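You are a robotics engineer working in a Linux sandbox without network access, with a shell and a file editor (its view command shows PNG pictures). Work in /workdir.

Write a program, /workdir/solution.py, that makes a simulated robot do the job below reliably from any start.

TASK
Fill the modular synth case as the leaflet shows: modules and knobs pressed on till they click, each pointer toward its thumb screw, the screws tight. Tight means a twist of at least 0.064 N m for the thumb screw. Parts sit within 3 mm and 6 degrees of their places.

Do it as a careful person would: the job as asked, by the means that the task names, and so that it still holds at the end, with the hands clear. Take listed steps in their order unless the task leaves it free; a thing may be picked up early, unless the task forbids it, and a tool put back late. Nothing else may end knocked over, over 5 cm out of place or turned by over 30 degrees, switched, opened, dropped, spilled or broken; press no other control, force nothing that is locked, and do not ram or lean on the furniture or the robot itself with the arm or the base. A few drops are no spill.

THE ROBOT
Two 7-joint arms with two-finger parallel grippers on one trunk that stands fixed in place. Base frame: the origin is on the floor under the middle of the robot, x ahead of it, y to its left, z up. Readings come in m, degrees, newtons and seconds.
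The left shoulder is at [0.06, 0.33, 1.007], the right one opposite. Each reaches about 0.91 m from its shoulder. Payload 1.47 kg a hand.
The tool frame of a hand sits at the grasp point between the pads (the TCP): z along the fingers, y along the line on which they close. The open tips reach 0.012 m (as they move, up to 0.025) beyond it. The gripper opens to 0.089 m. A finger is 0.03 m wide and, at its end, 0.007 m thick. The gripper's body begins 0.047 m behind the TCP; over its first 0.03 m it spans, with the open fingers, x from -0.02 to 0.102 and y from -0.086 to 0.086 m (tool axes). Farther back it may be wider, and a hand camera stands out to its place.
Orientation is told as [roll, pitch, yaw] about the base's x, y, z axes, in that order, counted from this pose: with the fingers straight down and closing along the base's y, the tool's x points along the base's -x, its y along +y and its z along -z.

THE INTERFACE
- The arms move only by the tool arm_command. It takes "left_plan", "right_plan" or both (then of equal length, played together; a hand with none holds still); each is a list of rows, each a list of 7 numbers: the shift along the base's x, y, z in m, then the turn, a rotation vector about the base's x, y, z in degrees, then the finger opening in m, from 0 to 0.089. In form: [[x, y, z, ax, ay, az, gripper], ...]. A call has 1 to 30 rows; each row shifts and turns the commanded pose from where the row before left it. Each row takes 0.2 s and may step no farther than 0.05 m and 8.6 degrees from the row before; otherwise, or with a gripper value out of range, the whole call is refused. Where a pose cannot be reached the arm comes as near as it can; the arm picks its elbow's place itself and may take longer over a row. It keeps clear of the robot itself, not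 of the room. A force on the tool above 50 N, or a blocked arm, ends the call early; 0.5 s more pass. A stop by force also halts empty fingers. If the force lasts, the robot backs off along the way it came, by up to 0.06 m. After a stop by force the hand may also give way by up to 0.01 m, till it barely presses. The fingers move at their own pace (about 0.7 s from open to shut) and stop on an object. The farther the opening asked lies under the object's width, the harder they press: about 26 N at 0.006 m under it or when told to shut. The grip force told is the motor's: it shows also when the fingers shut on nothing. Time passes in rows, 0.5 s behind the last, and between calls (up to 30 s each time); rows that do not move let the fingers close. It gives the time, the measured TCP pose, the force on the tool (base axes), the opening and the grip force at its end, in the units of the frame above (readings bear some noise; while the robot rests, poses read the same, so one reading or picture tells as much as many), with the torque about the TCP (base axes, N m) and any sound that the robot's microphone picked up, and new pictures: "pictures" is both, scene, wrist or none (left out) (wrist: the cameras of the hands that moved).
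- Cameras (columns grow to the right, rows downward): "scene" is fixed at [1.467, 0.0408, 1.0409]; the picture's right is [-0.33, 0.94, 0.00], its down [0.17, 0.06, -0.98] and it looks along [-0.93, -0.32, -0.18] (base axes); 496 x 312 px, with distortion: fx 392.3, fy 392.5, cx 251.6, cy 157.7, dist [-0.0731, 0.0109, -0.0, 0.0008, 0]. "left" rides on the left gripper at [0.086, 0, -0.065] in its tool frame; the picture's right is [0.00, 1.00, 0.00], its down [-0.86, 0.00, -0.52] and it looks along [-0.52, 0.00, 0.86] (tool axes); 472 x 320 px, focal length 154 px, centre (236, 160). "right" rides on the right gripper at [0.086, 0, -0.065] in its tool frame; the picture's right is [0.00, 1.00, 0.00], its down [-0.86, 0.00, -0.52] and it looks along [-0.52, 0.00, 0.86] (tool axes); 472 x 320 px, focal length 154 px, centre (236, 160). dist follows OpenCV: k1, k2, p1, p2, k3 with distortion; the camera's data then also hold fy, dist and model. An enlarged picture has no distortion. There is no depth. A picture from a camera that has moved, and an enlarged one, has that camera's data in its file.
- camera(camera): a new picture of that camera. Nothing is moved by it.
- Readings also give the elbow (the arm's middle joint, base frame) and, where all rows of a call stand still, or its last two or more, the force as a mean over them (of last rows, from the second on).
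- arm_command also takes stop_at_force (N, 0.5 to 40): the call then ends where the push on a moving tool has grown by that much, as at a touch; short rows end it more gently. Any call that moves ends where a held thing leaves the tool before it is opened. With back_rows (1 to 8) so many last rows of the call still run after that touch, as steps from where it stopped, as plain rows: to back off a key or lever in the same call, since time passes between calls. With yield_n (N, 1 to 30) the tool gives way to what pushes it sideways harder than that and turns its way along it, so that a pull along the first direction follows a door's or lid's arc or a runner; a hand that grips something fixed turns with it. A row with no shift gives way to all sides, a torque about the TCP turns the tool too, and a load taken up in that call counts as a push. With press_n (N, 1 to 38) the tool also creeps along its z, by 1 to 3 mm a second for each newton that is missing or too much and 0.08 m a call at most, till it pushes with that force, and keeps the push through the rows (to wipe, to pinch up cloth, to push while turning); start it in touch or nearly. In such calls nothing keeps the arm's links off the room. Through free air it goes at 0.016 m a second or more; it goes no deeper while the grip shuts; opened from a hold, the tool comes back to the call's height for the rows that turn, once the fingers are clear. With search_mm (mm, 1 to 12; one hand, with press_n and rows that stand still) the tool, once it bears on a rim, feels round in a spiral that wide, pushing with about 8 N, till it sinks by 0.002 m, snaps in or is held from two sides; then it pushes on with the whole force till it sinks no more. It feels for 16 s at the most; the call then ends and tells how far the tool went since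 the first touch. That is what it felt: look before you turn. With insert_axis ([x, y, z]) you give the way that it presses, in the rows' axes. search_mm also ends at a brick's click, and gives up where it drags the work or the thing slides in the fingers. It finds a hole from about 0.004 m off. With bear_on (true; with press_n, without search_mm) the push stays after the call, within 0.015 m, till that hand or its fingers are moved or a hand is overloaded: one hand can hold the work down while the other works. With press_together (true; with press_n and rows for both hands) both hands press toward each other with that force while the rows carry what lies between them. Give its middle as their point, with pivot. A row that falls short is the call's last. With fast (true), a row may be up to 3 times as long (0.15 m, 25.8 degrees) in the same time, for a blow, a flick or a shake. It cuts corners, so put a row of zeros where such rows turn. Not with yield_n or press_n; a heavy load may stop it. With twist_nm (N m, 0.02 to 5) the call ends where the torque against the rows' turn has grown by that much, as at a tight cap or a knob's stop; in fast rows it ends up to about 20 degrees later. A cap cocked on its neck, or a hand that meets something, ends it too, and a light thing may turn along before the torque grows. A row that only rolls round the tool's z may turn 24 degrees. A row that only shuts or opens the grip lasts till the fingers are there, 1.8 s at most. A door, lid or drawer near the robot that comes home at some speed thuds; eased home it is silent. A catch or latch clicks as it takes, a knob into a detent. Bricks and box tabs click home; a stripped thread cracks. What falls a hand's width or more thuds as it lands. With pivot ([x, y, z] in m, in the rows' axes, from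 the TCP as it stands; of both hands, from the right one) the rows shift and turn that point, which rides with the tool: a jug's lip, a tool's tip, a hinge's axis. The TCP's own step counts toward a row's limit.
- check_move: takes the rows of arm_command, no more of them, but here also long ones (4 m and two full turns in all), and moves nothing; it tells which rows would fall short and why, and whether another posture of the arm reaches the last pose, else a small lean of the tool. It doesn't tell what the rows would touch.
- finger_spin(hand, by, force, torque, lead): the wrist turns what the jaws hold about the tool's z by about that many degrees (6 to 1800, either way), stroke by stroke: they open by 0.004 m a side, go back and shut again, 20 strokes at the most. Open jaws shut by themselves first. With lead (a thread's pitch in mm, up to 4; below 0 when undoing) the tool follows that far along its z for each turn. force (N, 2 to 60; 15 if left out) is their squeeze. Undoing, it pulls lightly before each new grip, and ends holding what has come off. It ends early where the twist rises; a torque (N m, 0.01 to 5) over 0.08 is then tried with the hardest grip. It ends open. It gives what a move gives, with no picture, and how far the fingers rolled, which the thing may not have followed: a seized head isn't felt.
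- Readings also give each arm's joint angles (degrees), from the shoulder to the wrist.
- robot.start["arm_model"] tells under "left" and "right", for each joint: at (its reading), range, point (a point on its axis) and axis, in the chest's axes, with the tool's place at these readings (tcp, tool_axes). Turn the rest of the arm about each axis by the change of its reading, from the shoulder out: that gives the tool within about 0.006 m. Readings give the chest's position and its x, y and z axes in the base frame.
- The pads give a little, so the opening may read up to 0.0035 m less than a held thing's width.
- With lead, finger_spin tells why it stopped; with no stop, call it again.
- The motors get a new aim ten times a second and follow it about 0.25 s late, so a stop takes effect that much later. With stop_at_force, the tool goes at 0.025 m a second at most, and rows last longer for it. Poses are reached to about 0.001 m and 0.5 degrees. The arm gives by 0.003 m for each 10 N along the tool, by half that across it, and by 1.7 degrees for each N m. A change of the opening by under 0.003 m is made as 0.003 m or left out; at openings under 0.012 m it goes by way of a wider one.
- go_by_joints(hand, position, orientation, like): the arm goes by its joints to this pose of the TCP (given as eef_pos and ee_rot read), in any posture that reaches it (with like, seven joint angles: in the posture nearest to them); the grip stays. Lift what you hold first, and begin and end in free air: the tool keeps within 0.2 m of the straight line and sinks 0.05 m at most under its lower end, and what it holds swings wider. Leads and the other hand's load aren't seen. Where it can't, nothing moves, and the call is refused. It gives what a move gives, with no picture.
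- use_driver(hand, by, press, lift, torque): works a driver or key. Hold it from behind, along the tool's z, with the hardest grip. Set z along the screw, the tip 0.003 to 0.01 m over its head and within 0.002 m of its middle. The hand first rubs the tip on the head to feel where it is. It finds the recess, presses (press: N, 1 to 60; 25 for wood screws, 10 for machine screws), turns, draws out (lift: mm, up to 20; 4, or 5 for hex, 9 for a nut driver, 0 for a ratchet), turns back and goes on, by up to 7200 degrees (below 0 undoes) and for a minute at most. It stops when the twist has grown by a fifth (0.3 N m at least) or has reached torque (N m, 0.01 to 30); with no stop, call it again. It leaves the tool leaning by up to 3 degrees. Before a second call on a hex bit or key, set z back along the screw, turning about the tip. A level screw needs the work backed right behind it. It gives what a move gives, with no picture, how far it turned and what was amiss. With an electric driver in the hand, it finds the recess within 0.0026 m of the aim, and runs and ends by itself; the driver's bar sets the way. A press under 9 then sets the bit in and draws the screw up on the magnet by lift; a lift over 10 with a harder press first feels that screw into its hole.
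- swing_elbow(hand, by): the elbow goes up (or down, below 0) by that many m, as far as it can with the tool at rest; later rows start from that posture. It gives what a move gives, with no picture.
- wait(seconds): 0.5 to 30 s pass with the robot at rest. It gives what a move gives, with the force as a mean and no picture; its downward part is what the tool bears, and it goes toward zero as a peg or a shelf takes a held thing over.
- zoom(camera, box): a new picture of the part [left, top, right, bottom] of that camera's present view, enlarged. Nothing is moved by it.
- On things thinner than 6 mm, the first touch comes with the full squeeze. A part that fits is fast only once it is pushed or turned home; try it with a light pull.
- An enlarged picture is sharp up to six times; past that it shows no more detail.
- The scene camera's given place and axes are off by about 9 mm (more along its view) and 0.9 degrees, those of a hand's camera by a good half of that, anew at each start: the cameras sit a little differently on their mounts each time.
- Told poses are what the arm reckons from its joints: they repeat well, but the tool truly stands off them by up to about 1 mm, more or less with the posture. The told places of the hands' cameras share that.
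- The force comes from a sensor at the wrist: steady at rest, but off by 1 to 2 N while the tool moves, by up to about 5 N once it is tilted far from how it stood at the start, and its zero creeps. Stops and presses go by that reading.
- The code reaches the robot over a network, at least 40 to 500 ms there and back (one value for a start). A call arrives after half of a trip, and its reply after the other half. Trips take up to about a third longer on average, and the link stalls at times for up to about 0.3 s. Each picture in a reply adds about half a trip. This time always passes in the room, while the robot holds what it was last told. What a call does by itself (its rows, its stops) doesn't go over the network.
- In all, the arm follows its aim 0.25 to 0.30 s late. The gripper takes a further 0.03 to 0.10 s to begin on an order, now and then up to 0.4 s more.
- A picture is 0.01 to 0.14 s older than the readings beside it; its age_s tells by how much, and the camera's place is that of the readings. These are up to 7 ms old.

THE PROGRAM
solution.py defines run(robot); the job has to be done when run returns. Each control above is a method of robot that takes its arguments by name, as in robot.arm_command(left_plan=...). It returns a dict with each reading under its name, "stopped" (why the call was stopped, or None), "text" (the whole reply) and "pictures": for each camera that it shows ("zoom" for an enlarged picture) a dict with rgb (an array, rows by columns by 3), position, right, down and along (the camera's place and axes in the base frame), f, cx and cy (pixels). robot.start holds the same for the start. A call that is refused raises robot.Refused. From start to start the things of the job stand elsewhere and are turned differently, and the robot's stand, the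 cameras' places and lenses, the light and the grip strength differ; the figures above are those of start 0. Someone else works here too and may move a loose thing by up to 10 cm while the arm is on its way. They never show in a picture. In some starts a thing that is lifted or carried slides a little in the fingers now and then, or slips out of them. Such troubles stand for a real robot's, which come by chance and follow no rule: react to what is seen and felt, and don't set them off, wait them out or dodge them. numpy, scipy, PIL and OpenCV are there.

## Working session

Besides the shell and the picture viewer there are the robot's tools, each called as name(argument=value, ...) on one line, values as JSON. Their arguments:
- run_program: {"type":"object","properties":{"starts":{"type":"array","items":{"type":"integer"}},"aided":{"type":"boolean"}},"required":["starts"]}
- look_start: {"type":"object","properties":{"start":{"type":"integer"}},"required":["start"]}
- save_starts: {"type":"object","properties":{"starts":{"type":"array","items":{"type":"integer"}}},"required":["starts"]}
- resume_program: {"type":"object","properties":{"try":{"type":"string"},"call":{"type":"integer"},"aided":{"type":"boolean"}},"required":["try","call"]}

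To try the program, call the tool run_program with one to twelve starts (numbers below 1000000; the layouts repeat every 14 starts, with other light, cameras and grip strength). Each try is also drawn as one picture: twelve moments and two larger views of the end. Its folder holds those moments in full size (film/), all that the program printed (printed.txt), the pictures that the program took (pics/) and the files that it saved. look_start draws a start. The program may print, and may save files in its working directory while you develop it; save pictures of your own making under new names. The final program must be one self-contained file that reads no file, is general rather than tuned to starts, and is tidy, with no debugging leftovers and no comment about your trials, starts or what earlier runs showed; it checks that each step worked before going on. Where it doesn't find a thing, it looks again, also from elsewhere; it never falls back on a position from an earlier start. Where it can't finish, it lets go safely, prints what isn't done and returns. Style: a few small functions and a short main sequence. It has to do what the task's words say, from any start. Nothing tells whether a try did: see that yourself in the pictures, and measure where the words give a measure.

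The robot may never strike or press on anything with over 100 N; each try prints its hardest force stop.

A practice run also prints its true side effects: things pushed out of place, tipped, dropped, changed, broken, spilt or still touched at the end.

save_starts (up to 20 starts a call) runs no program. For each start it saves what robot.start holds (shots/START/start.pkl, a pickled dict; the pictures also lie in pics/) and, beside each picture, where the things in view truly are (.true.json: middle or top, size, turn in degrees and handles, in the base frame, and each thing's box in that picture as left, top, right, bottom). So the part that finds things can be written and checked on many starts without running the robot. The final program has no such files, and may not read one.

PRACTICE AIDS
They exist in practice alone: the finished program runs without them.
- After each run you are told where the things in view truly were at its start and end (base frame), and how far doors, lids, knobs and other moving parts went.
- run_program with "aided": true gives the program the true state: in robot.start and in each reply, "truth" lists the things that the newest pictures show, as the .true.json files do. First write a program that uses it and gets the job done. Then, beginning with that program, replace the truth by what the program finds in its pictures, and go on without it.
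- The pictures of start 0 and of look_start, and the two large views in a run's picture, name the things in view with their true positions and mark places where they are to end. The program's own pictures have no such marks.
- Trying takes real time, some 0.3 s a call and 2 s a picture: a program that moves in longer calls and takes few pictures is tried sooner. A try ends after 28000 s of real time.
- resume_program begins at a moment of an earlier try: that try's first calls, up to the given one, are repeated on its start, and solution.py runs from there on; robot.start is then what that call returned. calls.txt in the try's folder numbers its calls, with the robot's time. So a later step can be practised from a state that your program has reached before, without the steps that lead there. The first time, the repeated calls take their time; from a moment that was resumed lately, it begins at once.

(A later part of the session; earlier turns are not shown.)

```bash
cd /workdir; cat src/30_arm.py src/35_hand.py
```

```text
# ---------------------------------------------------------------- the arm

class Linkage:
    """Forward and inverse kinematics of the right arm, for many postures at once."""

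    def __init__(self, start):
        model = start['arm_model']['right']
        chest = pose(np.multiply(start['chest position'], 1000), np.transpose(start['chest axes']))
        self.at = np.array(model['at'])
        self.points = put(chest, np.multiply(model['point'], 1000))
        self.axes = np.array(model['axis']) @ chest[:3, :3].T
        self.axes /= norm(self.axes, axis=1)[:, None]
        self.tool = chest @ pose(np.multiply(model['tcp'], 1000), np.transpose(model['tool_axes']))
        self.low, self.high = (np.array(model['range']) + (15, -15)).T
        self.low[3] = 30
        self.shoulder = self.points[0]

    def forward(self, q):
        """The tool's poses, and the joints' places and axes."""
        T, points, axes = np.tile(np.eye(4), (len(q), 1, 1)), [], []
        for point, axis, angle in zip(self.points, self.axes, (q - self.at).T):
            points.append(T[:, :3, :3] @ point + T[:, :3, 3])
            axes.append(T[:, :3, :3] @ axis)
            T[:, :3, :3] = T[:, :3, :3] @ Rotation.from_rotvec(angle[:, None] * axis, degrees=True).as_matrix()
            T[:, :3, 3] = points[-1] - T[:, :3, :3] @ point
        return T @ self.tool, np.stack(points, 1), np.stack(axes, 1)

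    def solve(self, goals, q=None):
        """Postures for the tool poses, near q or else with the elbow up, and whether they reach them."""
        rounds = 30 if q is None else 12
        q = self.guess(goals) if q is None else np.array(np.broadcast_to(q, (len(goals), 7)))
        for left in range(rounds, -1, -1):
            T, points, axes = self.forward(q)
            error = gap(T, goals) * (1, 1, 1, 4, 4, 4)
            if not left:
                return q, norm(error, axis=1) < .5
            J = np.concatenate([np.cross(axes, T[:, None, :3, 3] - points) * np.pi / 180, 4 * axes], 2)
            push = (J @ error[..., None])[..., 0]
            J[((q <= self.low) & (push < 0)) | ((q >= self.high) & (push > 0))] = 0
            relax = -q * (0, 0, .15, 0, .03, 0, 0) * (left > 12)
            rest = error[..., None] - J.transpose(0, 2, 1) @ relax[..., None]
            step = relax + (J @ np.linalg.solve(J.transpose(0, 2, 1) @ J + .03 * np.eye(6), rest))[..., 0]
            q = np.clip(q + step / np.maximum(1, abs(step).max(1, keepdims=True) / 15), self.low, self.high)

    def guess(self, goals):
        """Rough postures, from the place of the wrist."""
        wrist = goals[:, :3, 3] - 247 * goals[:, :3, 2] - self.shoulder
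        azimuth, distance = heading(wrist.T), norm(wrist, axis=1)
        bend = 2 * np.degrees(np.arccos(np.clip((distance + 76 * goals[:, 2, 2]) / 649, .3, .98)))
        q = np.zeros((len(goals), 7))
        q[:, 0], q[:, 3] = azimuth, bend + 23
        q[:, 1] = 80 - np.degrees(np.arcsin(wrist[:, 2] / distance)) - .55 * bend
        q[:, 5] = 180 - q[:, 1] - q[:, 3]
        T, _, axes = self.forward(q)
        forearm, hinge = axes[:, 4], axes[:, 5]
        side, ahead = ((goals[:, :3, 2] * v).sum(1) for v in (hinge, np.cross(hinge, forearm)))
        sign = np.where(ahead < -abs(side) - .05, -1, 1)
        q[:, 4] = np.degrees(np.arctan2(sign * side, sign * ahead + .2))
        q[:, 5] = sign * np.degrees(np.arccos(np.clip((goals[:, :3, 2] * forearm).sum(1), -1, 1)))
        T, _, axes = self.forward(q)
        q[:, 6] = (gap(T, goals)[:, 3:] * axes[:, 6]).sum(1)
        return np.clip(q, self.low, self.high)


class Arm:
    """The right arm: its readings, its plain moves, its camera and what it knows of the things around it."""

    def __init__(self, robot):
        self.robot, self.linkage, self.sounds = robot, Linkage(robot.start), ''
        self.read(robot.start)
        self.lens = lens = robot.start['pictures']['right']
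        axes = Rotation.from_matrix(np.transpose([lens['right'], lens['down'], lens['along']])).as_matrix()
        self.mount = inv(self.tool) @ pose(np.multiply(lens['position'], 1000), axes)
        self.asked = WIDEST
        self.places, self.bases, self.misses = {}, {}, []
        self.held = self.grasp = self.white = self.grid = self.bench = None

    def read(self, reply):
        axes = Rotation.from_euler('xyz', reply['right_ee_rot'], degrees=True).as_matrix() * (-1, 1, -1)
        self.tool = pose(np.multiply(reply['right_eef_pos'], 1000), axes)
        self.opening = reply['right_gripper_width'] * 1000
        self.joints = np.array(reply['right_joint angles'])
        self.sounds += str(reply.get('heard') or '')
        return reply

    def do(self, control, **arguments):
        return self.read(getattr(self.robot, control)(**arguments))

    def follow(self, *path, pace=45, rest=0, **options):
        """Goes straight from pose to pose, and gives the last reply."""
        rows = []
        for A, B in zip((self.tool, *path), path):
            d = gap(A, B)
            n = int(max(norm(d[:3]) / pace, norm(d[3:]) / min(8, pace))) + 1
            rows += [[*d[:3] / n / 1000, *d[3:] / n, self.asked / 1000]] * n
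        rows += [[0] * 6 + [self.asked / 1000]] * rest
        for i in range(0, len(rows), 30):
            reply = self.do('arm_command', right_plan=np.array(rows[i:i + 30]).tolist(), **options)
            if reply['stopped']:
                break
        return reply

    def grip(self, opening):
        self.asked = opening
        self.follow(rest=1)

    def view(self, point, radius):
        """A picture that is enlarged to a ball round the point."""
        p = put(inv(self.tool @ self.mount), point)
        size, f = np.array(self.lens['rgb'].shape[1::-1]), self.lens['f']
        half = size / 2 * np.clip(2 * f * radius * norm(p) / p[2] ** 2 / size[1], 1 / 6, 1)
        middle = np.clip(p[:2] / p[2] * f + (self.lens['cx'], self.lens['cy']), half, size - half)
        picture = self.robot.zoom(camera='right', box=[*(middle - half).tolist(), *(middle + half).tolist()])
        return View(picture['pictures']['zoom'], self.tool @ self.mount, (hand_shape(round(self.opening, 1)), self.tool))

    def things(self, *but):
        return [(SHAPES[name], T) for name, T in self.places.items() if name not in (self.held, *but)]

    def riders(self, name):
        """The things that sit on a thing, and those that sit on them."""
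        return [rider for child, base in self.bases.items() if base == name for rider in (child, *self.riders(child))]

    def note(self, name, T):
        """Records the new place of a thing and of its riders."""
        for rider in self.riders(name):
            self.places[rider] = T @ inv(self.places[name]) @ self.places[rider]
        self.places[name] = T

    def outline(self, opening, load):
        """The frames and half sizes of the boxes round the hand and its load, and their corners, in the tool's axes."""
        parts = [(hand_shape(round(opening)), np.eye(4)), (WRIST, np.eye(4)), *([load] if load else [])]
        return [np.vstack(v) for v in zip(*((T @ shape.frames, shape.halves, put(T, shape.corners)) for shape, T in parts))]

    def load(self):
        return self.held and (SHAPES[self.held], inv(self.grasp))

    def raised(self, tools, height=CRUISE):
        """The tool poses, lifted till the hand and its load pass over everything on the table."""
        tools = np.array(tools)
        lowest = (tools[:, 2, :3] @ self.outline(self.asked, self.load())[2].T).min(1)
        tools[:, 2, 3] = np.maximum(tools[:, 2, 3], self.places['table'][2, 3] + height - lowest)
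        return tools

    def room(self, tools, q, opening, things, load=None):
        """The least gap between the things and the arm, at each tool pose with its posture."""
        frames, halves, _ = self.outline(opening, load)
        reached, joints, axes = self.linkage.forward(q)
        links = np.tile(np.eye(4), (len(q), 3, 1, 1))
        elbow, wrist = joints[:, 3] - 75 * axes[:, 3], joints[:, 5] + tools[:, :3, 3] - reached[:, :3, 3]
        links[..., :3, 3] = np.stack([elbow, (elbow + wrist) / 2, wrist], 1)
        frames = np.concatenate([tools[:, None] @ frames, links], 1)
        return separation(frames, np.vstack([halves, np.full((3, 3), 52)]), things)

    def rate(self, tools, opening, things):
        """The room at each tool pose, far below zero where it or the way down to it is out of reach, and the postures."""
        room = np.full(len(tools), -99.)
        if not len(tools):
            return room, np.zeros((0, 7))
        high = self.raised(tools)
        high[:, 2, 3] = np.maximum(high[:, 2, 3], tools[:, 2, 3] + 90)
        q, good = self.linkage.solve(tools)
        if good.any():
            above, reached = self.linkage.solve(high[good], q[good])
            gaps = np.minimum(self.room(tools[good], q[good], opening, things), self.room(high[good], above, opening, things))
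            room[good] = np.where(reached, gaps, -99)
        return room, q

    def move(self, *path, **options):
        stopped = self.follow(*path, **options)['stopped']
        if stopped:
            raise Trouble(f'a move was {stopped}')

    def settle(self, goal):
        for _ in range(3):
            self.move(goal, pace=8, rest=2, stop_at_force=10)
            if near(self.tool, goal, .7, .5):
                return
        if not near(self.tool, goal, 2.5, 1.5):
            raise Trouble('the hand did not get to its place')

    def rise(self):
        high = self.raised([self.tool])[0]
        if not near(self.tool, high, 3, 1):
            self.move(high)

    def travel(self, goal):
        """Rises, and swings the short way of the joints, or round by the middle, till the tool is at or over the goal."""
        self.rise()
        goal = self.raised([goal])
        (end,), _ = self.linkage.solve(goal)
        t = np.linspace(0, 1, int(abs(end - self.joints).max() / 8) + 4)[:, None]
        detour = np.r_[MIDDLE_POSTURE - (self.joints + end)[:6] / 2, 0]
        for share in (0, .4, .8, 1.2):
            q = self.joints + t * (end - self.joints) + share * 4 * t * (1 - t) * detour
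            path = self.raised(self.linkage.forward(q)[0])
            room = self.room(path, q, self.opening, self.things(), self.load())
            if room.min() > min(12, room[0] - 2, room[-1] - 2):
                break
        else:
            raise Trouble('there is no free way')
        self.move(*path[1:-1], goal[0], rest=2)
        if not near(self.tool, goal[0], 5, 3):
            raise Trouble('the hand did not get to its place')
```

```bash
cd /workdir; cat src/40_plan.py src/45_look.py
```

```text
# ---------------------------------------------------------------- choosing grasps

def faces(name):
    """Where the pads may take a thing: a frame with y across them, half sizes along its x and z, and the width."""
    if name in BAYS:
        handle = shift(0, -20, 42)
        return [(handle, 13, 10, 12), (handle @ turn(Z, 90), 6, 10, 26), (shift(0, 12, 16) @ turn(X, 90), 17, 20, 32)]
    return [(shift(z=8.5), 1, 8.5, 20)] if name in KNOBS else [(shift(z=6.5), 1, 5.5, 16)]


def face_grasps(name, face, half_x, half_z, width):
    """For each slant of the fingers, the grasps that cover most of a face and keep off the thing and what it rests on."""
    spots = np.array(list(product(np.linspace(-half_x, half_x, 9), [0], np.linspace(-half_z, half_z, 12), [1])))
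    hand, tip, floors = hand_shape(width + GAPE), finger_tip(width), np.array([np.eye(4), *rests(name)])[:, 2]
    offsets = np.array([shift(x, 0, z - tip) for x, z in product(range(-20, 21), range(-4, 19))])
    ends = np.c_[hand.corners, np.ones(len(hand.corners))][hand.corners[:, 2] > 10]
    for slant in range(-140, 141, 5 if name in BAYS else 10):
        tools = face @ turn(Y, slant) @ DOWN @ offsets
        x, _, z, _ = (inv(tools) @ face @ spots.T).transpose(1, 0, 2)
        cover = ((abs(x) < 13.5) & (z < tip - 2)).mean(1)
        cover *= separation(tools[:, None] @ hand.frames[:6], hand.halves[:6], [(SHAPES[name], np.eye(4))]) > 2.5
        worth = cover - .002 * np.hypot(x.mean(1), z.mean(1) - tip + 9)
        clear = (floors @ tools @ ends.T).min(2) > ((2.4, 0) if name in SCREWS else 2.4)
        for k in {np.argmax(worth * a * b) for a in clear.T for b in clear.T}:
            if cover[k] > .3:
                yield tools[k], cover[k]


@cache
def grasps(name):
    """The tool's poses in the frame of a thing, with the width and the cover of each."""
    spins = [turn(Z, angle) for angle in range(0, 1 if name in BAYS else 180, 15)]
    found = [(spin @ tool @ turn(Z, flip), face[3], cover)
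             for face in faces(name) for tool, cover in face_grasps(name, *face) for spin in spins for flip in (0, 180)]
    return [np.array(column) for column in zip(*found)]


def strain(arm, name, places, things, usable=True):
    """How awkward each grasp is with the thing at each of the places; infinite where it cannot be used."""
    tools, widths, covers = grasps(name)
    tools = np.array(places)[:, None] @ tools
    tilt = np.degrees(np.arccos(-tools[..., 2, 2].clip(-1, 1)))
    cost = np.full(tilt.shape, np.inf)
    for width in set(widths):
        tried = usable & (widths == width) & (tilt < 86) & (abs(tools[..., 2, 1]) < .2)
        distinct, index = np.unique(tools[tried].round(4), axis=0, return_inverse=True)
        room, q = (v[index] for v in arm.rate(distinct, width + GAPE, things))
        cramp = (abs(q[:, [2, 4, 6]] / (100, 100, 150)) ** 2).sum(1) + (40 / q[:, 3]) ** 4 + np.exp(-abs(q[:, 5]) / 12)
        cost[tried] = np.where(room > 1.2, 3 / room.clip(1, 12) + cramp, np.inf)
    return cost + (tilt / 45) ** 2 + 1 / covers


def free_spot(arm, name, shunned=()):
    """The roomiest place that is handy to the arm and lies among the things, so on the table."""
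    grid = level_grid(arm.grid.mean((0, 1)), (330, 440), 15).reshape(-1, 3)
    grid = grid[(grid[:, :2] @ arm.bench[:, :2].T + arm.bench[:, 2]).max(1) < -.6 * SHAPES[name].radius]
    frames = np.array([[shift(*point + 8 * Z)] for point in grid])
    room = separation(frames, np.ones((1, 3)), [*arm.things(name, 'table'), *shunned])
    distance = norm((grid - arm.linkage.shoulder)[:, :2], axis=1)
    return shift(*grid[np.argmax(np.minimum(room - SHAPES[name].radius, 60) - .3 * abs(distance - 540))])


def stages(arm, name, shunned=()):
    """Where a thing may be put down to take it anew: (what it rests on, its pose on that)."""
    spot = inv(arm.places['table']) @ free_spot(arm, name, shunned)
    return [('table', spot @ turn(Z, yaw) @ rest) for rest in rests(name) for yaw in range(0, 360, 30)]


def plan(arm, name, goals, usable=True):
    """The grasp and the seat for the next carry toward a goal, which takes a usable grasp; gives whether that seat is a goal."""
    def costs(seats, usable=True):
        return strain(arm, name, [arm.places[base] @ T for base, T in seats], arm.things(name), usable)

    taking = strain(arm, name, [arm.places[name]], arm.things(name))[0]
    seats, onward, staging = goals, costs(goals, usable & np.isfinite(taking)), None
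    for _ in range(4):
        seat, grasp = np.unravel_index(np.argmin(taking + onward), onward.shape)
        if np.isfinite(taking[grasp] + onward[seat, grasp]):
            return grasp, seats[seat], seats is goals
        if staging is None:
            seats, onward = stages(arm, name), costs(goals, usable)
            staging = costs(seats)
        onward = staging + (staging + onward.min(0)).min(1, keepdims=True)
    raise Trouble(f'no grasp takes the {name} there')


def upright_grasps(name):
    tools = grasps(name)[0]
    return (tools[:, 2, 2] < -.999) & (norm(tools[:, :2, 3], axis=1) < .1)


def holes_handy(arm, cases, reach):
    """Whether the upright hand can turn all screws with the case at each of the poses."""
    holes = cases[:, None] @ np.array([shift(x, SCREW_Y, 40) for x in BAYS.values()])
    clear = separation(holes, np.ones((3, 3)), [(SHAPES['leaflet'], arm.places['leaflet'])]) > 45
    return clear & (norm(holes[..., :2, 3] - arm.linkage.shoulder[:2], axis=2).max(1) < reach)


def plan_slide(arm):
    """The poses along the easiest slide of the case that makes its holes handy, and the small things in its way."""
    lengths, rates = np.arange(0, 300, 8), np.array([0, .15, -.15, .3, -.3, .5, -.5])
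    ways = np.array([[[shift(*put(turn(Z, a), d * X)) @ arm.places['case'] @ turn(Z, rate * d) for d in lengths]
                      for rate in rates] for a in range(0, 360, 10)])
    cases, size = ways.reshape(-1, 4, 4), ways.shape[:3]
    cost = np.where(holes_handy(arm, cases, SPIN_REACH - 14).reshape(size), lengths * (1 + 3 * abs(rates[:, None])), np.inf)
    swept = {}
    for name in set(arm.places) - set(arm.bases) - {'case', 'table', 'wall'}:
        gaps = separation(cases[:, None] @ shift(z=22), np.array([[119, 69, 22]]), [(SHAPES[name], arm.places[name])]).reshape(size)
        swept[name] = np.logical_or.accumulate(gaps < np.minimum(12, gaps[..., :1] - .5), 2)
        cost[swept[name]] += 150 if SHAPES[name].radius < 30 else np.inf
    a, rate, end = best = np.unravel_index(cost.argmin(), size)
    if np.isinf(cost[best]):
        raise Trouble('there is no room to draw the case nearer')
    return ways[a, rate, :end + 1], [name for name in swept if swept[name][best]]
# ---------------------------------------------------------------- looking

SURVEY = ((21, 480, 10, (-30, 12)), (3, 480, 10, (-30, 12)), (3, 660, 35, (15,)), (21, 660, 35, (15,)), (39, 660, 35, (15,)),
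          (39, 480, 10, (-20, 12)))
LOOSE = ('case', *BAYS, 'block', *KNOBS, *SCREWS)
ON_LEVEL = (3, 3, .5, .3, .3, 5)
SLIDES = ((0, 0, 0), (0, 3, 0), (3, 0, 0), (-3, 0, 0), (0, 0, 7), (0, 0, -7))


def survey(arm):
    """Pictures of the whole workplace, taken from above everything that stands there."""
    views = []
    for azimuth, radius, tilt, aims in SURVEY:
        arm.travel(shift(*arm.linkage.shoulder) @ turn(Z, azimuth) @ shift(radius, 0, 55) @ lean(0, tilt))
        views += [arm.view((arm.tool @ arm.mount)[:3, 3] + put(turn(Z, azimuth), (aim, 0, -100)), 43) for aim in aims]
    return views


def finger_views(arm):
    """Pictures of the open and of the nearly shut fingers."""
    arm.travel(shift(*arm.linkage.shoulder) @ turn(Z, 45) @ shift(700, 0, -40) @ lean(20, 45))
    arm.grip(WIDEST)
    views = [arm.view(put(arm.tool, (0, y, 4)), 19) for y in (-44, 44)]
    arm.grip(20)
    arm.follow(rest=2)
    views.append(arm.view(put(arm.tool, (0, 0, 19)), 21))
    arm.grip(WIDEST)
    return views


def calibrate(arm, fingers, views, names=()):
    """Corrects the camera's place on the hand, by the fingers and by some things in the views; gives how much higher those are."""
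    def scene(x):
        things = [(SHAPES[name], arm.places[name] @ twist(np.r_[u, v, x[6], 0, 0, yaw])) for name, (u, v, yaw) in zip(names, x[7:].reshape(-1, 3))]
        sights = [(view, *view.hand, []) for view in fingers] + [(view, *thing, [view.hand]) for view in views for thing in things]
        return [(view, shape, view.camera @ inv(view.camera @ twist(x[:6])) @ T, others) for view, shape, T, others in sights]

    reaches = (4, 3, 2, 1.5, 1, .6, .4) if names else (12, 8, 8, 4, 4, 2, 2, 1, 1, .5, .5, .3)
    x, share = align(scene, [5, 5, 5, .4, .4, .4] + [3] * (1 + 3 * len(names)), reaches)
    if share < .35:
        raise Trouble('the camera could not be calibrated')
    arm.mount = arm.mount @ twist(x[:6])
    for view in (*fingers, *views):
        view.camera = view.camera @ twist(x[:6])
    return x[6]


def open_cells(arm, name, grid):
    """The cells in which the middle of a thing may lie: within reach, and clear of the other things."""
    covered = hidden(grid.reshape(-1, 3) + 3 * Z, 1e5 * Z, arm.things(name, *arm.riders(name))).reshape(grid.shape[:2])
    margin = 1 + 2 * int(6 / norm(grid[0, 1] - grid[0, 0]))
    return (cv2.dilate(covered.astype(np.uint8), np.ones((margin, margin))) == 0) & (norm((grid - arm.linkage.shoulder)[..., :2], axis=2) < 930)


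def best_fit(arm, name, starts, views, spread=ON_LEVEL, axes=np.eye(4)):
    """The pose that fits best, of those reached from the starts, and the share of its edges that agree."""
    reaches = (2, 1.5, 1, .6) if SHAPES[name].radius < 30 else (4, 3, 2, 1, .6)
    others = arm.things(name, 'table', 'wall') + [(SHAPES[n], arm.tool @ inv(arm.grasp)) for n in {arm.held} - {None, name}]
    fits = [fit(SHAPES[name], T, views, others, spread, reaches, axes) for T in starts] + [(None, 0)]
    return fits[np.argmax([share - .01 * rank for rank, (_, share) in enumerate(fits)])]


def take_stock(arm, views, names):
    """Finds things that rest on the table, roughly; passes over the spots where a close look did not bear them out."""
    chart = Chart(views, arm.grid, arm.white)
    before = {name: arm.places.pop(name, None) for name in names}
    for name in names:
        free = open_cells(arm, name, arm.grid)
        for shape, spot in arm.misses:
            free &= (shape is not SHAPES[name]) | (norm((arm.grid - spot)[..., :2], axis=2) > 15)
        T = next(chart.candidates(name, free, 0), None)
        if T is not None and name == 'case':
            T, _ = best_fit(arm, name, [T, T @ turn(Z, 180)], views)
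        if before[name] is not None:
            arm.places[name] = before[name]
        if T is not None:
            arm.note(name, T)


def close_view(arm, name, side=0):
    """Goes to where the camera looks down on a thing, from some side, and takes a picture of it."""
    shape = SHAPES[name]
    middle = put(arm.places[name], shape.middle)
    azimuth, back = heading(middle - arm.linkage.shoulder), shift(-40, 0, -110 - shape.radius / 3)
    tools = arm.raised([shift(*middle) @ lean(azimuth + a, tilt, side) @ back for tilt in (15, 0, 30, 45, 60) for a in (0, -45)])
    q, good = arm.linkage.solve(tools)
    good &= arm.room(tools, q, arm.opening, arm.things()) > 15
    if not good.any():
        raise Trouble(f'the camera cannot get over the {name}')
    arm.travel(tools[good][0])
    return arm.view(middle, shape.radius + 20)


def recognise(arm, name, view):
    """Whether a close view shows a thing near its recorded place, which is then corrected."""
    shape, T = SHAPES[name], arm.places[name]
    if name in arm.bases:
        return refit(arm, name, view, (1, 1, .3 if name in SCREWS else 3, 1, 1, 3))
    middle = np.r_[put(T, shape.middle)[:2], arm.grid[0, 0, 2]]
    grid = level_grid(middle, [shape.radius + 25] * 2, 1 if shape.radius < 30 else 2)
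    free = open_cells(arm, name, grid) & (norm(grid - middle, axis=2) < 30)
    starts = list(islice(Chart([view], grid, arm.white).candidates(name, free, shape.radius / 12), 5))
    if name in ('case', 'block'):
        starts = [start @ turn(Z, flip) for start in starts[:1] for flip in (0, 180)]
    if name == 'block':
        starts = [start for start in starts if start[:3, 0] @ T[:3, 0] > 0]
    T, share = best_fit(arm, name, starts, [view])
    if share > .55:
        arm.note(name, T)
    return share > .55


def refit(arm, name, view, spread=ON_LEVEL):
    """Whether a view shows a thing at its recorded place, which is then corrected."""
    T, share = best_fit(arm, name, [arm.places[name]], [view], spread)
    if share > .55:
        arm.note(name, T)
    return share > .55


def locate(arm, name):
    """Measures the place of a thing; looks from another side and searches the table again where it is not found."""
    for attempt in range(4):
        if name in arm.places:
            if any(recognise(arm, name, close_view(arm, name, side)) for side in (0, 60)):
                return
            arm.misses += [(SHAPES[name], put(arm.places[name], SHAPES[name].middle))] * (attempt > 0)
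        arm.bases.pop(name, None)
        take_stock(arm, survey(arm), [n for n in LOOSE if n not in arm.bases])
    raise Trouble(f'the {name} was not found')


def check_hold(arm):
    """Measures how the held thing sits in the fingers."""
    shape, T = SHAPES[arm.held], arm.tool @ inv(arm.grasp)
    view = arm.view(put(T, shape.middle), shape.radius + 8)
    pads = arm.tool @ shift(z=18)
    starts = [pads @ shift(x, 0, z) @ turn(Y, a) @ inv(pads) @ T for x, z, a in SLIDES]
    T, share = best_fit(arm, arm.held, starts, [view], (3, .3, 3, 1.5, 8, 3), arm.tool)
    if share < .5:
        raise Trouble(f'the {arm.held} does not sit well in the fingers')
    arm.grasp = inv(T) @ arm.tool
```

```bash
cd /workdir; cat src/50_skills.py src/60_main.py dev/trace.py dev/tr.sh dev/show.py dev/ims.py dev/data.py
```

```text
# ---------------------------------------------------------------- handling

def lower(arm, goal, force=3):
    """Goes gently to a pose, and gives how far short of it a touch stopped the hand."""
    stopped = arm.follow(goal, pace=5, rest=2, stop_at_force=force)['stopped']
    if stopped and arm.held and arm.opening < 5:
        raise Trouble(f'the {arm.held} slipped out')
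    return norm(gap(arm.tool, goal)[:3]) if stopped else 0


def take(arm, name, grasp):
    """Takes hold of a thing, after a last look at it from just above."""
    tool, width, _ = (column[grasp] for column in grasps(name))
    arm.travel(arm.places[name] @ tool)
    arm.grip(width + GAPE)
    arm.settle(shift(z=35) @ arm.places[name] @ tool)
    view = arm.view(put(arm.places[name], SHAPES[name].middle), SHAPES[name].radius + 10)
    if not refit(arm, name, view, (1.5, 1.5, .5, .3, .3, 2)):
        raise Trouble(f'the {name} is no longer where it was')
    feel = 2.5 * (name in SCREWS and name not in arm.bases)
    if lower(arm, shift(z=-feel) @ arm.places[name] @ tool) > 2.5 + feel:
        raise Trouble(f'the hand met something on its way to the {name}')
    arm.grip(0)
    if not -4.5 < arm.opening - width < 2:
        raise Trouble(f'the fingers did not get the {name}')
    arm.held, arm.grasp = name, tool


def let_go(arm):
    """Eases the arm, opens the fingers a little and rises."""
    arm.follow(rest=3, yield_n=2)
    arm.held = None
    arm.grip(min(arm.opening + GAPE, WIDEST))
    arm.follow(shift(z=25) @ arm.tool, pace=10)
    arm.rise()


def release(arm, base):
    """Leaves the held thing where it is, resting on the base."""
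    arm.note(arm.held, arm.tool @ inv(arm.grasp))
    if base != 'table':
        arm.bases[arm.held] = base
    let_go(arm)


def hover(arm, base, seat):
    """Brings the held thing over its seat, looks at both, and gives the tool's pose for having it in the seat."""
    above = shift(z=48 if arm.held in BAYS else 24)
    arm.travel(arm.places[base] @ seat @ arm.grasp)
    check_hold(arm)
    arm.settle(above @ arm.places[base] @ seat @ arm.grasp)
    if base != 'table':
        view = arm.view(put(arm.places[base], SHAPES[base].middle), SHAPES[base].radius)
        if not refit(arm, base, view):
            raise Trouble(f'the {base} is no longer where it was')
        check_hold(arm)
    goal = arm.places[base] @ seat @ arm.grasp
    arm.settle(above @ goal)
    return goal


def set_down(arm, goal):
    """Puts the held thing on the table."""
    if lower(arm, shift(z=-4) @ goal) > 12:
        raise Trouble(f'the {arm.held} did not get down on the table')
    release(arm, 'table')


def deliver(arm, name, goals, usable=True):
    """Takes a thing, setting it down and taking it anew as needed, till it hangs over a goal; gives the tool's pose there."""
    for _ in range(5):
        locate(arm, name)
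        grasp, (base, seat), last = plan(arm, name, goals, usable)
        take(arm, name, grasp)
        arm.bases.pop(name, None)
        arm.move(shift(z=15) @ arm.tool, pace=5)
        goal = hover(arm, base, seat)
        if last:
            return goal
        set_down(arm, goal)
    raise Trouble(f'the {name} was taken anew too often')


def feel(arm, force):
    """Feels round with the held thing till it sinks into its hole."""
    arm.follow(rest=2, press_n=force, search_mm=3, insert_axis=[0, 0, -1])


def recover(arm):
    """After a trouble: puts down what is still held, opens the fingers and gets clear."""
    arm.follow(rest=2)
    name = arm.held
    if name and arm.opening > 5 and name not in arm.bases:
        arm.move(shift(z=35) @ arm.tool, pace=5)
        seats = stages(arm, name)
        tools = np.array([arm.places[base] @ seat @ arm.grasp for base, seat in seats])
        room, q = arm.rate(tools, arm.opening + GAPE, arm.things())
        goal = tools[np.argmin(norm(q - arm.joints, axis=1) + 1000 * (room < 0) + 3000 * (room < -50))]
        arm.travel(goal)
        set_down(arm, goal)
    elif name and name not in arm.bases:
        middle = put(arm.tool @ inv(arm.grasp), SHAPES[name].middle)
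        arm.note(name, shift(*middle[:2], arm.grid[0, 0, 2]) @ rests(name)[0])
    let_go(arm)


# ---------------------------------------------------------------- the steps of the job

def snap_on(arm, name):
    """Presses a module into its bay, or a knob on its shaft, till it clicks."""
    base, seat = SEATS[name]
    locate(arm, base)
    goal = deliver(arm, name, [(base, seat)])
    arm.sounds = ''
    on_rim = lower(arm, goal) > 18
    for force in (25, 32):
        if on_rim:
            feel(arm, force)
        if 'snap' not in arm.sounds:
            arm.follow(shift(z=-40) @ goal, pace=4, stop_at_force=force)
        on_rim = 'snap' not in arm.sounds
    if on_rim:
        raise Trouble(f'the {name} did not click')
    release(arm, base)
    check_seat(arm, name, base, seat)


def check_seat(arm, name, base, seat):
    locate(arm, name)
    miss = gap(arm.places[base] @ seat, arm.places[name])
    print(name, miss.round(1))


def stand(arm, name):
    """Stands a screw in the farthest free hole of the block, so that it can be taken from above."""
    locate(arm, 'block')
    taken = [put(inv(arm.places['block']) @ arm.places[other], (0, 0, 0))[0] for other in arm.riders('block')]
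    holes = [shift(x, 0, 16) for x in (-36, 0, 36) if all(abs(x - other) > 18 for other in taken)]
    hole = max(holes, key=lambda hole: norm((arm.places['block'] @ hole)[:3, 3] - arm.linkage.shoulder))
    goal = deliver(arm, name, [('block', hole @ shift(z=-3) @ turn(Z, a) @ turn(Y, 5) @ shift(z=4)) for a in range(0, 360, 15)])
    if lower(arm, goal) > 3:
        raise Trouble(f'the {name} did not get into the block')
    release(arm, 'block')
    arm.note(name, arm.places['block'] @ hole)


def bring_case(arm):
    """Draws the case by a module's handle till the upright hand reaches all screw holes."""
    for _ in range(6):
        locate(arm, 'case')
        if holes_handy(arm, arm.places['case'][None], SPIN_REACH)[0]:
            return
        way, blockers = plan_slide(arm)
        for name in blockers:
            set_down(arm, deliver(arm, name, stages(arm, name, [(SHAPES['case'], T) for T in way[::-2]])))
        seat = inv(way[0]) @ arm.places['noise']
        cost = strain(arm, 'noise', way[:1] @ seat, arm.things('noise'))
        cost += strain(arm, 'noise', way[-1:] @ seat, arm.things('case', *arm.riders('case')))
        if np.isinf(cost.min()):
            raise Trouble('no grasp draws the case')
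        take(arm, 'noise', cost.argmin())
        arm.move(*way[1:] @ inv(way[0]) @ arm.tool, pace=9, rest=3)
        arm.note('case', arm.tool @ inv(arm.grasp) @ inv(seat))
        let_go(arm)
    raise Trouble('the case did not come near enough')


def fasten(arm, name):
    """Screws a thumb screw into its module till it is tight."""
    base, seat = SEATS[name]
    if name not in arm.bases:
        stand(arm, name)
    locate(arm, base)
    goal = deliver(arm, name, [(base, seat @ turn(Z, a)) for a in range(0, 360, 30)], upright_grasps(name))
    short = lower(arm, goal)
    feel(arm, 8)
    print(name, 'short', round(short, 1), gap(goal, arm.tool).round(1))
    for _ in range(5):
        if arm.do('finger_spin', hand='right', by=1800, lead=.7, torque=.1)['stopped']:
            break
    else:
        raise Trouble(f'the {name} did not get tight')
    arm.asked = arm.opening
    release(arm, base)
    check_seat(arm, name, base, seat)
# ---------------------------------------------------------------- the job

def get_ready(arm):
    """Parks the left hand, calibrates the camera, and finds the table and what stands on it."""
    shoulder = arm.linkage.shoulder
    step = (np.array([.35, .45, 1.1]) - arm.robot.start['left_eef_pos']) / 16
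    arm.robot.arm_command(left_plan=[[*step.tolist(), 0, 0, 0, WIDEST / 1000]] * 16)
    arm.places['table'] = shift(z=shoulder[2] - 80)
    arm.follow(pose(put(shift(*shoulder) @ turn(Z, 21), (480, 0, 55)), arm.tool[:3, :3]))
    fingers, views = finger_views(arm), survey(arm)
    calibrate(arm, fingers, views)
    arm.white, arm.grid = white_of(views), level_grid(shoulder + (620, 170, 0), (330, 440), 2.5)
    arm.grid[..., 2] = arm.places['table'][2, 3] = table_height(views, arm.grid)
    take_stock(arm, views, ('leaflet', *LOOSE))
    arm.places['wall'] = shift(*arm.places['leaflet'][:3, 3]) @ turn(Z, 90 * round(heading(arm.places['leaflet'][:, 0]) / 90))
    arm.grid[..., 2] = arm.places['table'][2, 3] = arm.places['case'][2, 3] + calibrate(arm, fingers, views, ('case', 'block'))
    arm.bench = ConvexHull(np.vstack([put(arm.places[name], SHAPES[name].corners) for name in LOOSE if name in arm.places])[:, :2]).equations


def insist(arm, step, *arguments):
    """Does a step, and does it anew after a trouble."""
    for left in range(4, -1, -1):
        try:
            return step(arm, *arguments)
        except Trouble:
            recover(arm)
            if not left:
                raise


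def run(robot):
    arm = Arm(robot)
    get_ready(arm)
    for name in BAYS:
        insist(arm, snap_on, name)
    for name in SCREWS:
        insist(arm, stand, name)
    insist(arm, bring_case)
    for name in SCREWS:
        insist(arm, fasten, name)
    for name in KNOBS:
        insist(arm, snap_on, name)


# ---- development tracing
import time as _time, traceback as _tb, pickle as _pickle
np.set_printoptions(precision=1, suppress=True, linewidth=220)
_S = dict(n=0, calls=0, clock=0, log=[], ims=[])
def _say(*a): _S['log'].append(f"[{_S['calls']} t{_S['clock']:.0f}] " + ' '.join(str(v) for v in a))
class _Robot:
    def __init__(s, r): s._r = r; s.start = r.start; s.Refused = r.Refused
    def __getattr__(s, k):
        f = getattr(s._r, k)
        def g(**a):
            _S['calls'] += 1
            r = f(**a); _S['clock'] = r.get('clock', _S['clock'])
            opts = {n: v for n, v in a.items() if 'plan' not in n}
            if k != 'zoom' and (r.get('stopped') or r.get('heard') or k != 'arm_command' or 'press_n' in a or 'yield_n' in a or max(map(abs, r['right_contact_force'])) > 5):
                _say('  *', k, opts, '| stop:', (r.get('stopped') or '').replace('(right hand)', '').replace('the force on the tool changed by as much as was asked', 'touch').split('; the commanded')[0], '| heard:', r.get('heard'), 'F', r.get('right_contact_force'), 'T', r.get('right_torque'), 'p', r.get('right_eef_pos'), 'w', r.get('right_gripper_width'), 'q', r.get('right_joint angles'),
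                     {n: v for n, v in r.items() if not n.startswith(('left', 'right', 'chest', 'stopped')) and n not in ('text', 'pictures', 'clock', 'stopped', 'heard', 'truth')})
            return r
        return g
def _wrap(name):
    f = globals()[name]
    def g(arm, *a, **k):
        _say(name, *[v if isinstance(v, (str, int, float, np.integer)) else '' for v in a], 'q', arm.joints.round())
        try: return f(arm, *a, **k)
        except Trouble as e:
            if not hasattr(e, 'told'): _say('!! TROUBLE', e); e.told = 1; _S.setdefault('troubles', []).append(f"[{_S['calls']}] {str(e).replace('(right hand)', '').split('; the comm')[0]}")
            raise
    globals()[name] = g
for _n in ('survey', 'locate', 'set_down', 'let_go', 'snap_on', 'fasten', 'stand', 'bring_case', 'rake', 'recover'):
    if _n in globals(): _wrap(_n)
_best_fit = best_fit
def best_fit(arm, name, starts, views, *a, **k):
    T, share = _best_fit(arm, name, starts, views, *a, **k)
    ref = arm.tool @ inv(arm.grasp) if name == arm.held else arm.places.get(name)
    _S['n'] += 1
    if T is None: _say('  fit', _S['n'], name, 'no candidate')
    else: _say('  fit', _S['n'], name, 'held' * (name == arm.held), f'{share:.2f}', put(T, SHAPES[name].middle), 'd', '' if ref is None else gap(ref @ shift(*SHAPES[name].middle), T @ shift(*SHAPES[name].middle)))
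    if len(views) == 1:
        v = views[0]; im = np.ascontiguousarray(v.rgb.astype(np.uint8))
        if T is not None:
            for u, w in v.pixels(put(T, outline(SHAPES[name], T, v.camera[:3, 3], [v.hand])[:, 0])):
                if abs(u) < 3000 and abs(w) < 3000: cv2.circle(im, (int(u * 8), int(w * 8)), 7, (255, 0, 255), -1, cv2.LINE_AA, 3)
        cv2.putText(im, f"{_S['n']} {name} {share:.2f}", (4, 16), 0, .55, (255, 255, 0), 2)
        _S['ims'].append(dict(n=_S['n'], name=name, jpg=cv2.imencode('.jpg', im[..., ::-1])[1], raw=cv2.imencode('.jpg', v.rgb.astype(np.uint8)[..., ::-1], [1, 95])[1], f=v.f, centre=v.centre, camera=v.camera, tool=arm.tool, opening=arm.opening,
                              T=T, starts=list(starts), args=a, places=dict(arm.places), held=arm.held, grasp=arm.grasp, white=arm.white, share=share))
    return T, share
_plan = plan
def plan(arm, name, goals, *a, **k):
    t = _time.time()
    r = g, (base, seat), last = _plan(arm, name, goals, *a, **k)
    G, w, c = [v[g] for v in grasps(name)]; A = arm.places[name] @ G; B = arm.places[base] @ seat @ G
    tl = lambda T: round(np.degrees(np.arccos(np.clip(-T[2, 2], -1, 1))))
    _say('plan', name, f'w{w:.0f} c{c:.2f} t{tl(A)}@{heading(A[:3,2]):.0f} > t{tl(B)}@{heading(B[:3,2]):.0f}', base, B[:3, 3], last, f'{_time.time() - t:.1f}s')
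    return r
_run = run
def run(robot):
    try: _run(_Robot(robot))
    except Exception as e:
        _say(_tb.format_exc()); print('EXC', repr(e)[:200])
    print('troubles:', _S.get('troubles'), 'clock', _S['clock'], 'calls', _S['calls'])
    open('trace.txt', 'w').write('\n'.join(_S['log']) + '\n')
    _pickle.dump(_S['ims'], open('ims.pkl', 'wb'))
#!/bin/bash
# tr.sh run start from to [width]
grep -v "^ " runs/$(printf %03d $1)_start$2/trace.txt | awk -v a=$3 -v b=$4 '{n=substr($1,2)+0; if (n>=a && n<=b) print}' | sed 's/  */ /g; s/| heard: None //; s/| stop: |//; s/ {}$//; s/arm_command//' | cut -c1-${5:-230}
import sys,pickle,cv2,glob,numpy as np
sys.path.insert(0,'/workdir/dev')
from viz import tile
ims=[]
args=sys.argv[1:]
run=None
for a in args:
    if a.startswith('r'):
        run=pickle.load(open(glob.glob(f'/workdir/runs/{int(a[1:]):03d}_*/ims.pkl')[0],'rb')) if '_' not in a else pickle.load(open(f'/workdir/runs/{int(a[1:].split("_")[0]):03d}_start{a.split("_")[1]}/ims.pkl','rb'))
    else:
        lo,hi=(map(int,a.split(':')) if ':' in a else (int(a),int(a)))
        ims+=[cv2.imdecode(i['jpg'],1) for i in run if lo<=i['n']<=hi]
cv2.imwrite('/workdir/pics/a.png',tile(ims[:20],min(4,len(ims))))
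from data import *
def ims(run,s): return {i['n']:i for i in pickle.load(open(f'/workdir/runs/{run:03d}_start{s}/ims.pkl','rb'))}
def view_of(i):
    rgb=cv2.imdecode(i['raw'],1)[...,::-1]
    return View(dict(rgb=rgb,f=i['f'],cx=i['centre'][0]+.5,cy=i['centre'][1]+.5),i['camera'],(hand_shape(round(i['opening'],1)),i['tool']))
def crop(v,P,half=110,k=3,gamma=.7,sets=()):
    im=overlay(v,sets,k,gamma);u,w=((v.pixels(P)+.5)*k).astype(int)
    im=np.pad(im,((half*k,)*2,(half*k,)*2,(0,0)))
    return im[w:w+2*half*k,u:u+2*half*k]
def write(ims,n): cv2.imwrite('/workdir/pics/a.png',tile([i[...,::-1] for i in ims],n))
from lib import *
def truths(s):
    seen={}
    for c in ['scene','left','right']:
        for t in json.load(open(f'/workdir/shots/{s}/pics/000_{c}.true.json'))['things']:
            seen[(t['name'],tuple(t['centre']))]=t
    return list(seen.values())
def places_of(tr):
    P={'table':shift(z=730)};k=0
    for t in tr:
        c=np.array(t['centre'])*1000;n=t['name'];yaw=t['yaw']
        if 'leaflet' in n:
            L=shift(*c[:2],730)@turn(Z,yaw)@shift(y=-97);P['leaflet']=L@turn(X,56);P['wall']=shift(*L[:3,3])@turn(Z,180)
        elif 'case' in n: P['case']=shift(*c[:2],730)@turn(Z,yaw)
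        elif n.endswith('module'):
            if t['tilt']<10: P[n.split()[0]]=shift(*c[:2],730)@turn(Z,yaw)
            else: P[n.split()[0]]=shift(*c)@turn(Z,yaw)@turn(Y,-t['tilt'])@shift(z=-26)
        elif 'knob' in n: P[n]=shift(*c[:2],730)@turn(Z,yaw)
        elif n=='thumb screw':
            k+=1;P[f'screw {k}']=shift(*c)@turn(Z,yaw)@turn(Y,90)@shift(z=-2.5)
        elif n=='screw block': P['block']=shift(*c[:2],730)@turn(Z,yaw)
    return P
def load(s):
    f=glob.glob(f'/workdir/runs/01[23]_start{s}/log.pkl')[0]
    return pickle.load(open(f,'rb'))
def plan_image(P,extra=()):
    im=np.full((620,760,3),255,np.uint8)
    def px(p): return np.c_[240-p[:,1],980-p[:,0]].round().astype(np.int32)
    col={'case':(90,60,30),'oscillator':(0,0,255),'noise':(0,160,0),'filter':(255,0,0),'blue knob':(0,0,255),'red knob':(255,0,0),'block':(200,150,50),'leaflet':(150,150,150)}
    for r in (600,700,800): cv2.circle(im,(570,920),r,(220,220,220),1)
    cv2.line(im,(0,575),(760,575),(0,0,0),1)
    for n,T in P.items():
        if n in('table','wall'): continue
        S=SHAPES[n]
        for F,h in zip(S.frames,S.halves):
            c=put(T@F,np.array(list(product(*zip(-h,h)))))
            cv2.polylines(im,[cv2.convexHull(px(c))],True,col.get(n,(0,0,0)),1,cv2.LINE_AA)
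        if n in BAYS: cv2.circle(im,tuple(px(put(T,[(0,56,32)]))[0].tolist()),3,(0,0,0),-1)
        if n=='case':
            for x in BAYS.values(): cv2.circle(im,tuple(px(put(T,[(x,56,32)]))[0].tolist()),3,(0,0,0),-1)
    return im
def cal(D):
    L=[l for l in D['log'] if l['tag']=='fing'];M=L[0]['mount']
    views=[View(l,M,(hand_shape(l['opening']),np.eye(4))) for l in L]
    x,share=align(lambda x:[(v,v.hand[0],M@inv(M@twist(x)),[]) for v in views],[5]*3+[.3]*3,(12,8,8,4,4,2,2,1,1,.5,.5,.3,.3))
    return M@twist(x)
def views_of(D,M,tag):
    return [View(l,l['tool']@M,(hand_shape(round(l['opening'],1)),l['tool'])) for l in D['log'] if l['tag']==tag or l['tag'][0]==tag]
class FakeRobot:
    def __init__(s,n): s.start=pickle.load(open(f'/workdir/shots/{n}/start.pkl','rb'))
def fake(n):
    arm=Arm(FakeRobot(n));arm.places=places_of(truths(n));arm.grid=level_grid((680,-160,730),(330,440),2.5)
    arm.bench=ConvexHull(np.vstack([put(T,SHAPES[k].corners)[:,:2] for k,T in arm.places.items() if k not in('wall','table','leaflet')])).equations
    return arm
def describe(arm,name,g,seat):
    G,w,c=[v[g] for v in grasps(name)];A=arm.places[name]@G;B=arm.places[seat[0]]@seat[1]@G
    tl=lambda T:round(np.degrees(np.arccos(np.clip(-T[2,2],-1,1))))
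    return f'w{w:.0f} c{c:.1f} t{tl(A)}>{tl(B)}@{heading(B[:3,2]):.0f} {seat[0]}'
```

```bash
cd /workdir; python dev/show.py r17_2 62:81; grep -n "knob" runs/017_start2/trace.txt | tail -50 | cut -c1-220
```

```text
169:[316 t1048] snap_on blue knob q [  8.  12.   5. 125.  -2.  28.   2.]
172:[318 t1051] locate blue knob q [10. 29.  5. 97. -4. 39.  2.]
173:[320 t1055]   fit 69 blue knob  0.98 [ 607.4 -268.   737.9] d [ -0.   -0.4  -1.7   0.1   0.  -25.7]
174:[320 t1055] plan blue knob w20 c0.75 t0@78 > t1@35 oscillator [ 752.6 -172.   800.9] True 0.5s
175:[324 t1063]   fit 70 blue knob  0.90 [ 607.9 -267.6  738.1] d [ 0.5  0.4  0.2 -0.   0.  -0.3]
176:[330 t1073]   fit 71 blue knob held 0.92 [ 750.8 -173.8  821.1] d [-1.1 -1.3 -0.9 -1.5  1.4 -0.5]
178:[335 t1078]   fit 73 blue knob held 0.92 [ 752.6 -172.7  805. ] d [-0.1 -0.1 -0.2 -0.  -0.1 -0.5]
183:[344 t1094] locate blue knob q [  7.  57.  10.  52.  -8.  68. -36.]
184:[346 t1096]   fit 74 blue knob  0.97 [ 752.7 -172.3  780.3] d [-1.  -0.2  4.9 -0.   0.6 -4.4]
185:[346 t1096] snap_on red knob q [10. 29.  4. 98. -2. 38.  2.]
188:[348 t1099] locate red knob q [ 12.  14.   6. 120.  -3.  32.   2.]
189:[350 t1102]   fit 76 red knob  0.99 [568.7 -81.8 737.9] d [ -1.2   0.7  -1.7   0.1   0.  -21.5]
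190:[350 t1102] plan red knob w20 c0.75 t0@93 > t0@121 filter [ 658.3 -155.6  798. ] True 0.4s
191:[354 t1109]   fit 77 red knob  0.87 [568.8 -81.7 738.2] d [0.1 0.1 0.3 0.  0.1 0. ]
192:[360 t1121]   fit 78 red knob held 0.72 [ 657.2 -157.9  822.4] d [-0.3 -1.9 -0.6 -1.2  0.8  0. ]
194:[365 t1126]   fit 80 red knob held 0.72 [ 657.6 -156.2  802.8] d [-0.  -0.   0.  -0.1  0.2 -0.1]
201:[374 t1150] locate red knob q [  1.  36.  18.  90. -10.  54. -59.]
202:[376 t1153]   fit 81 red knob  0.77 [ 657.4 -157.3  780.9] d [ 0.2  0.5  4.8 -0.4  0.  -0. ]
```

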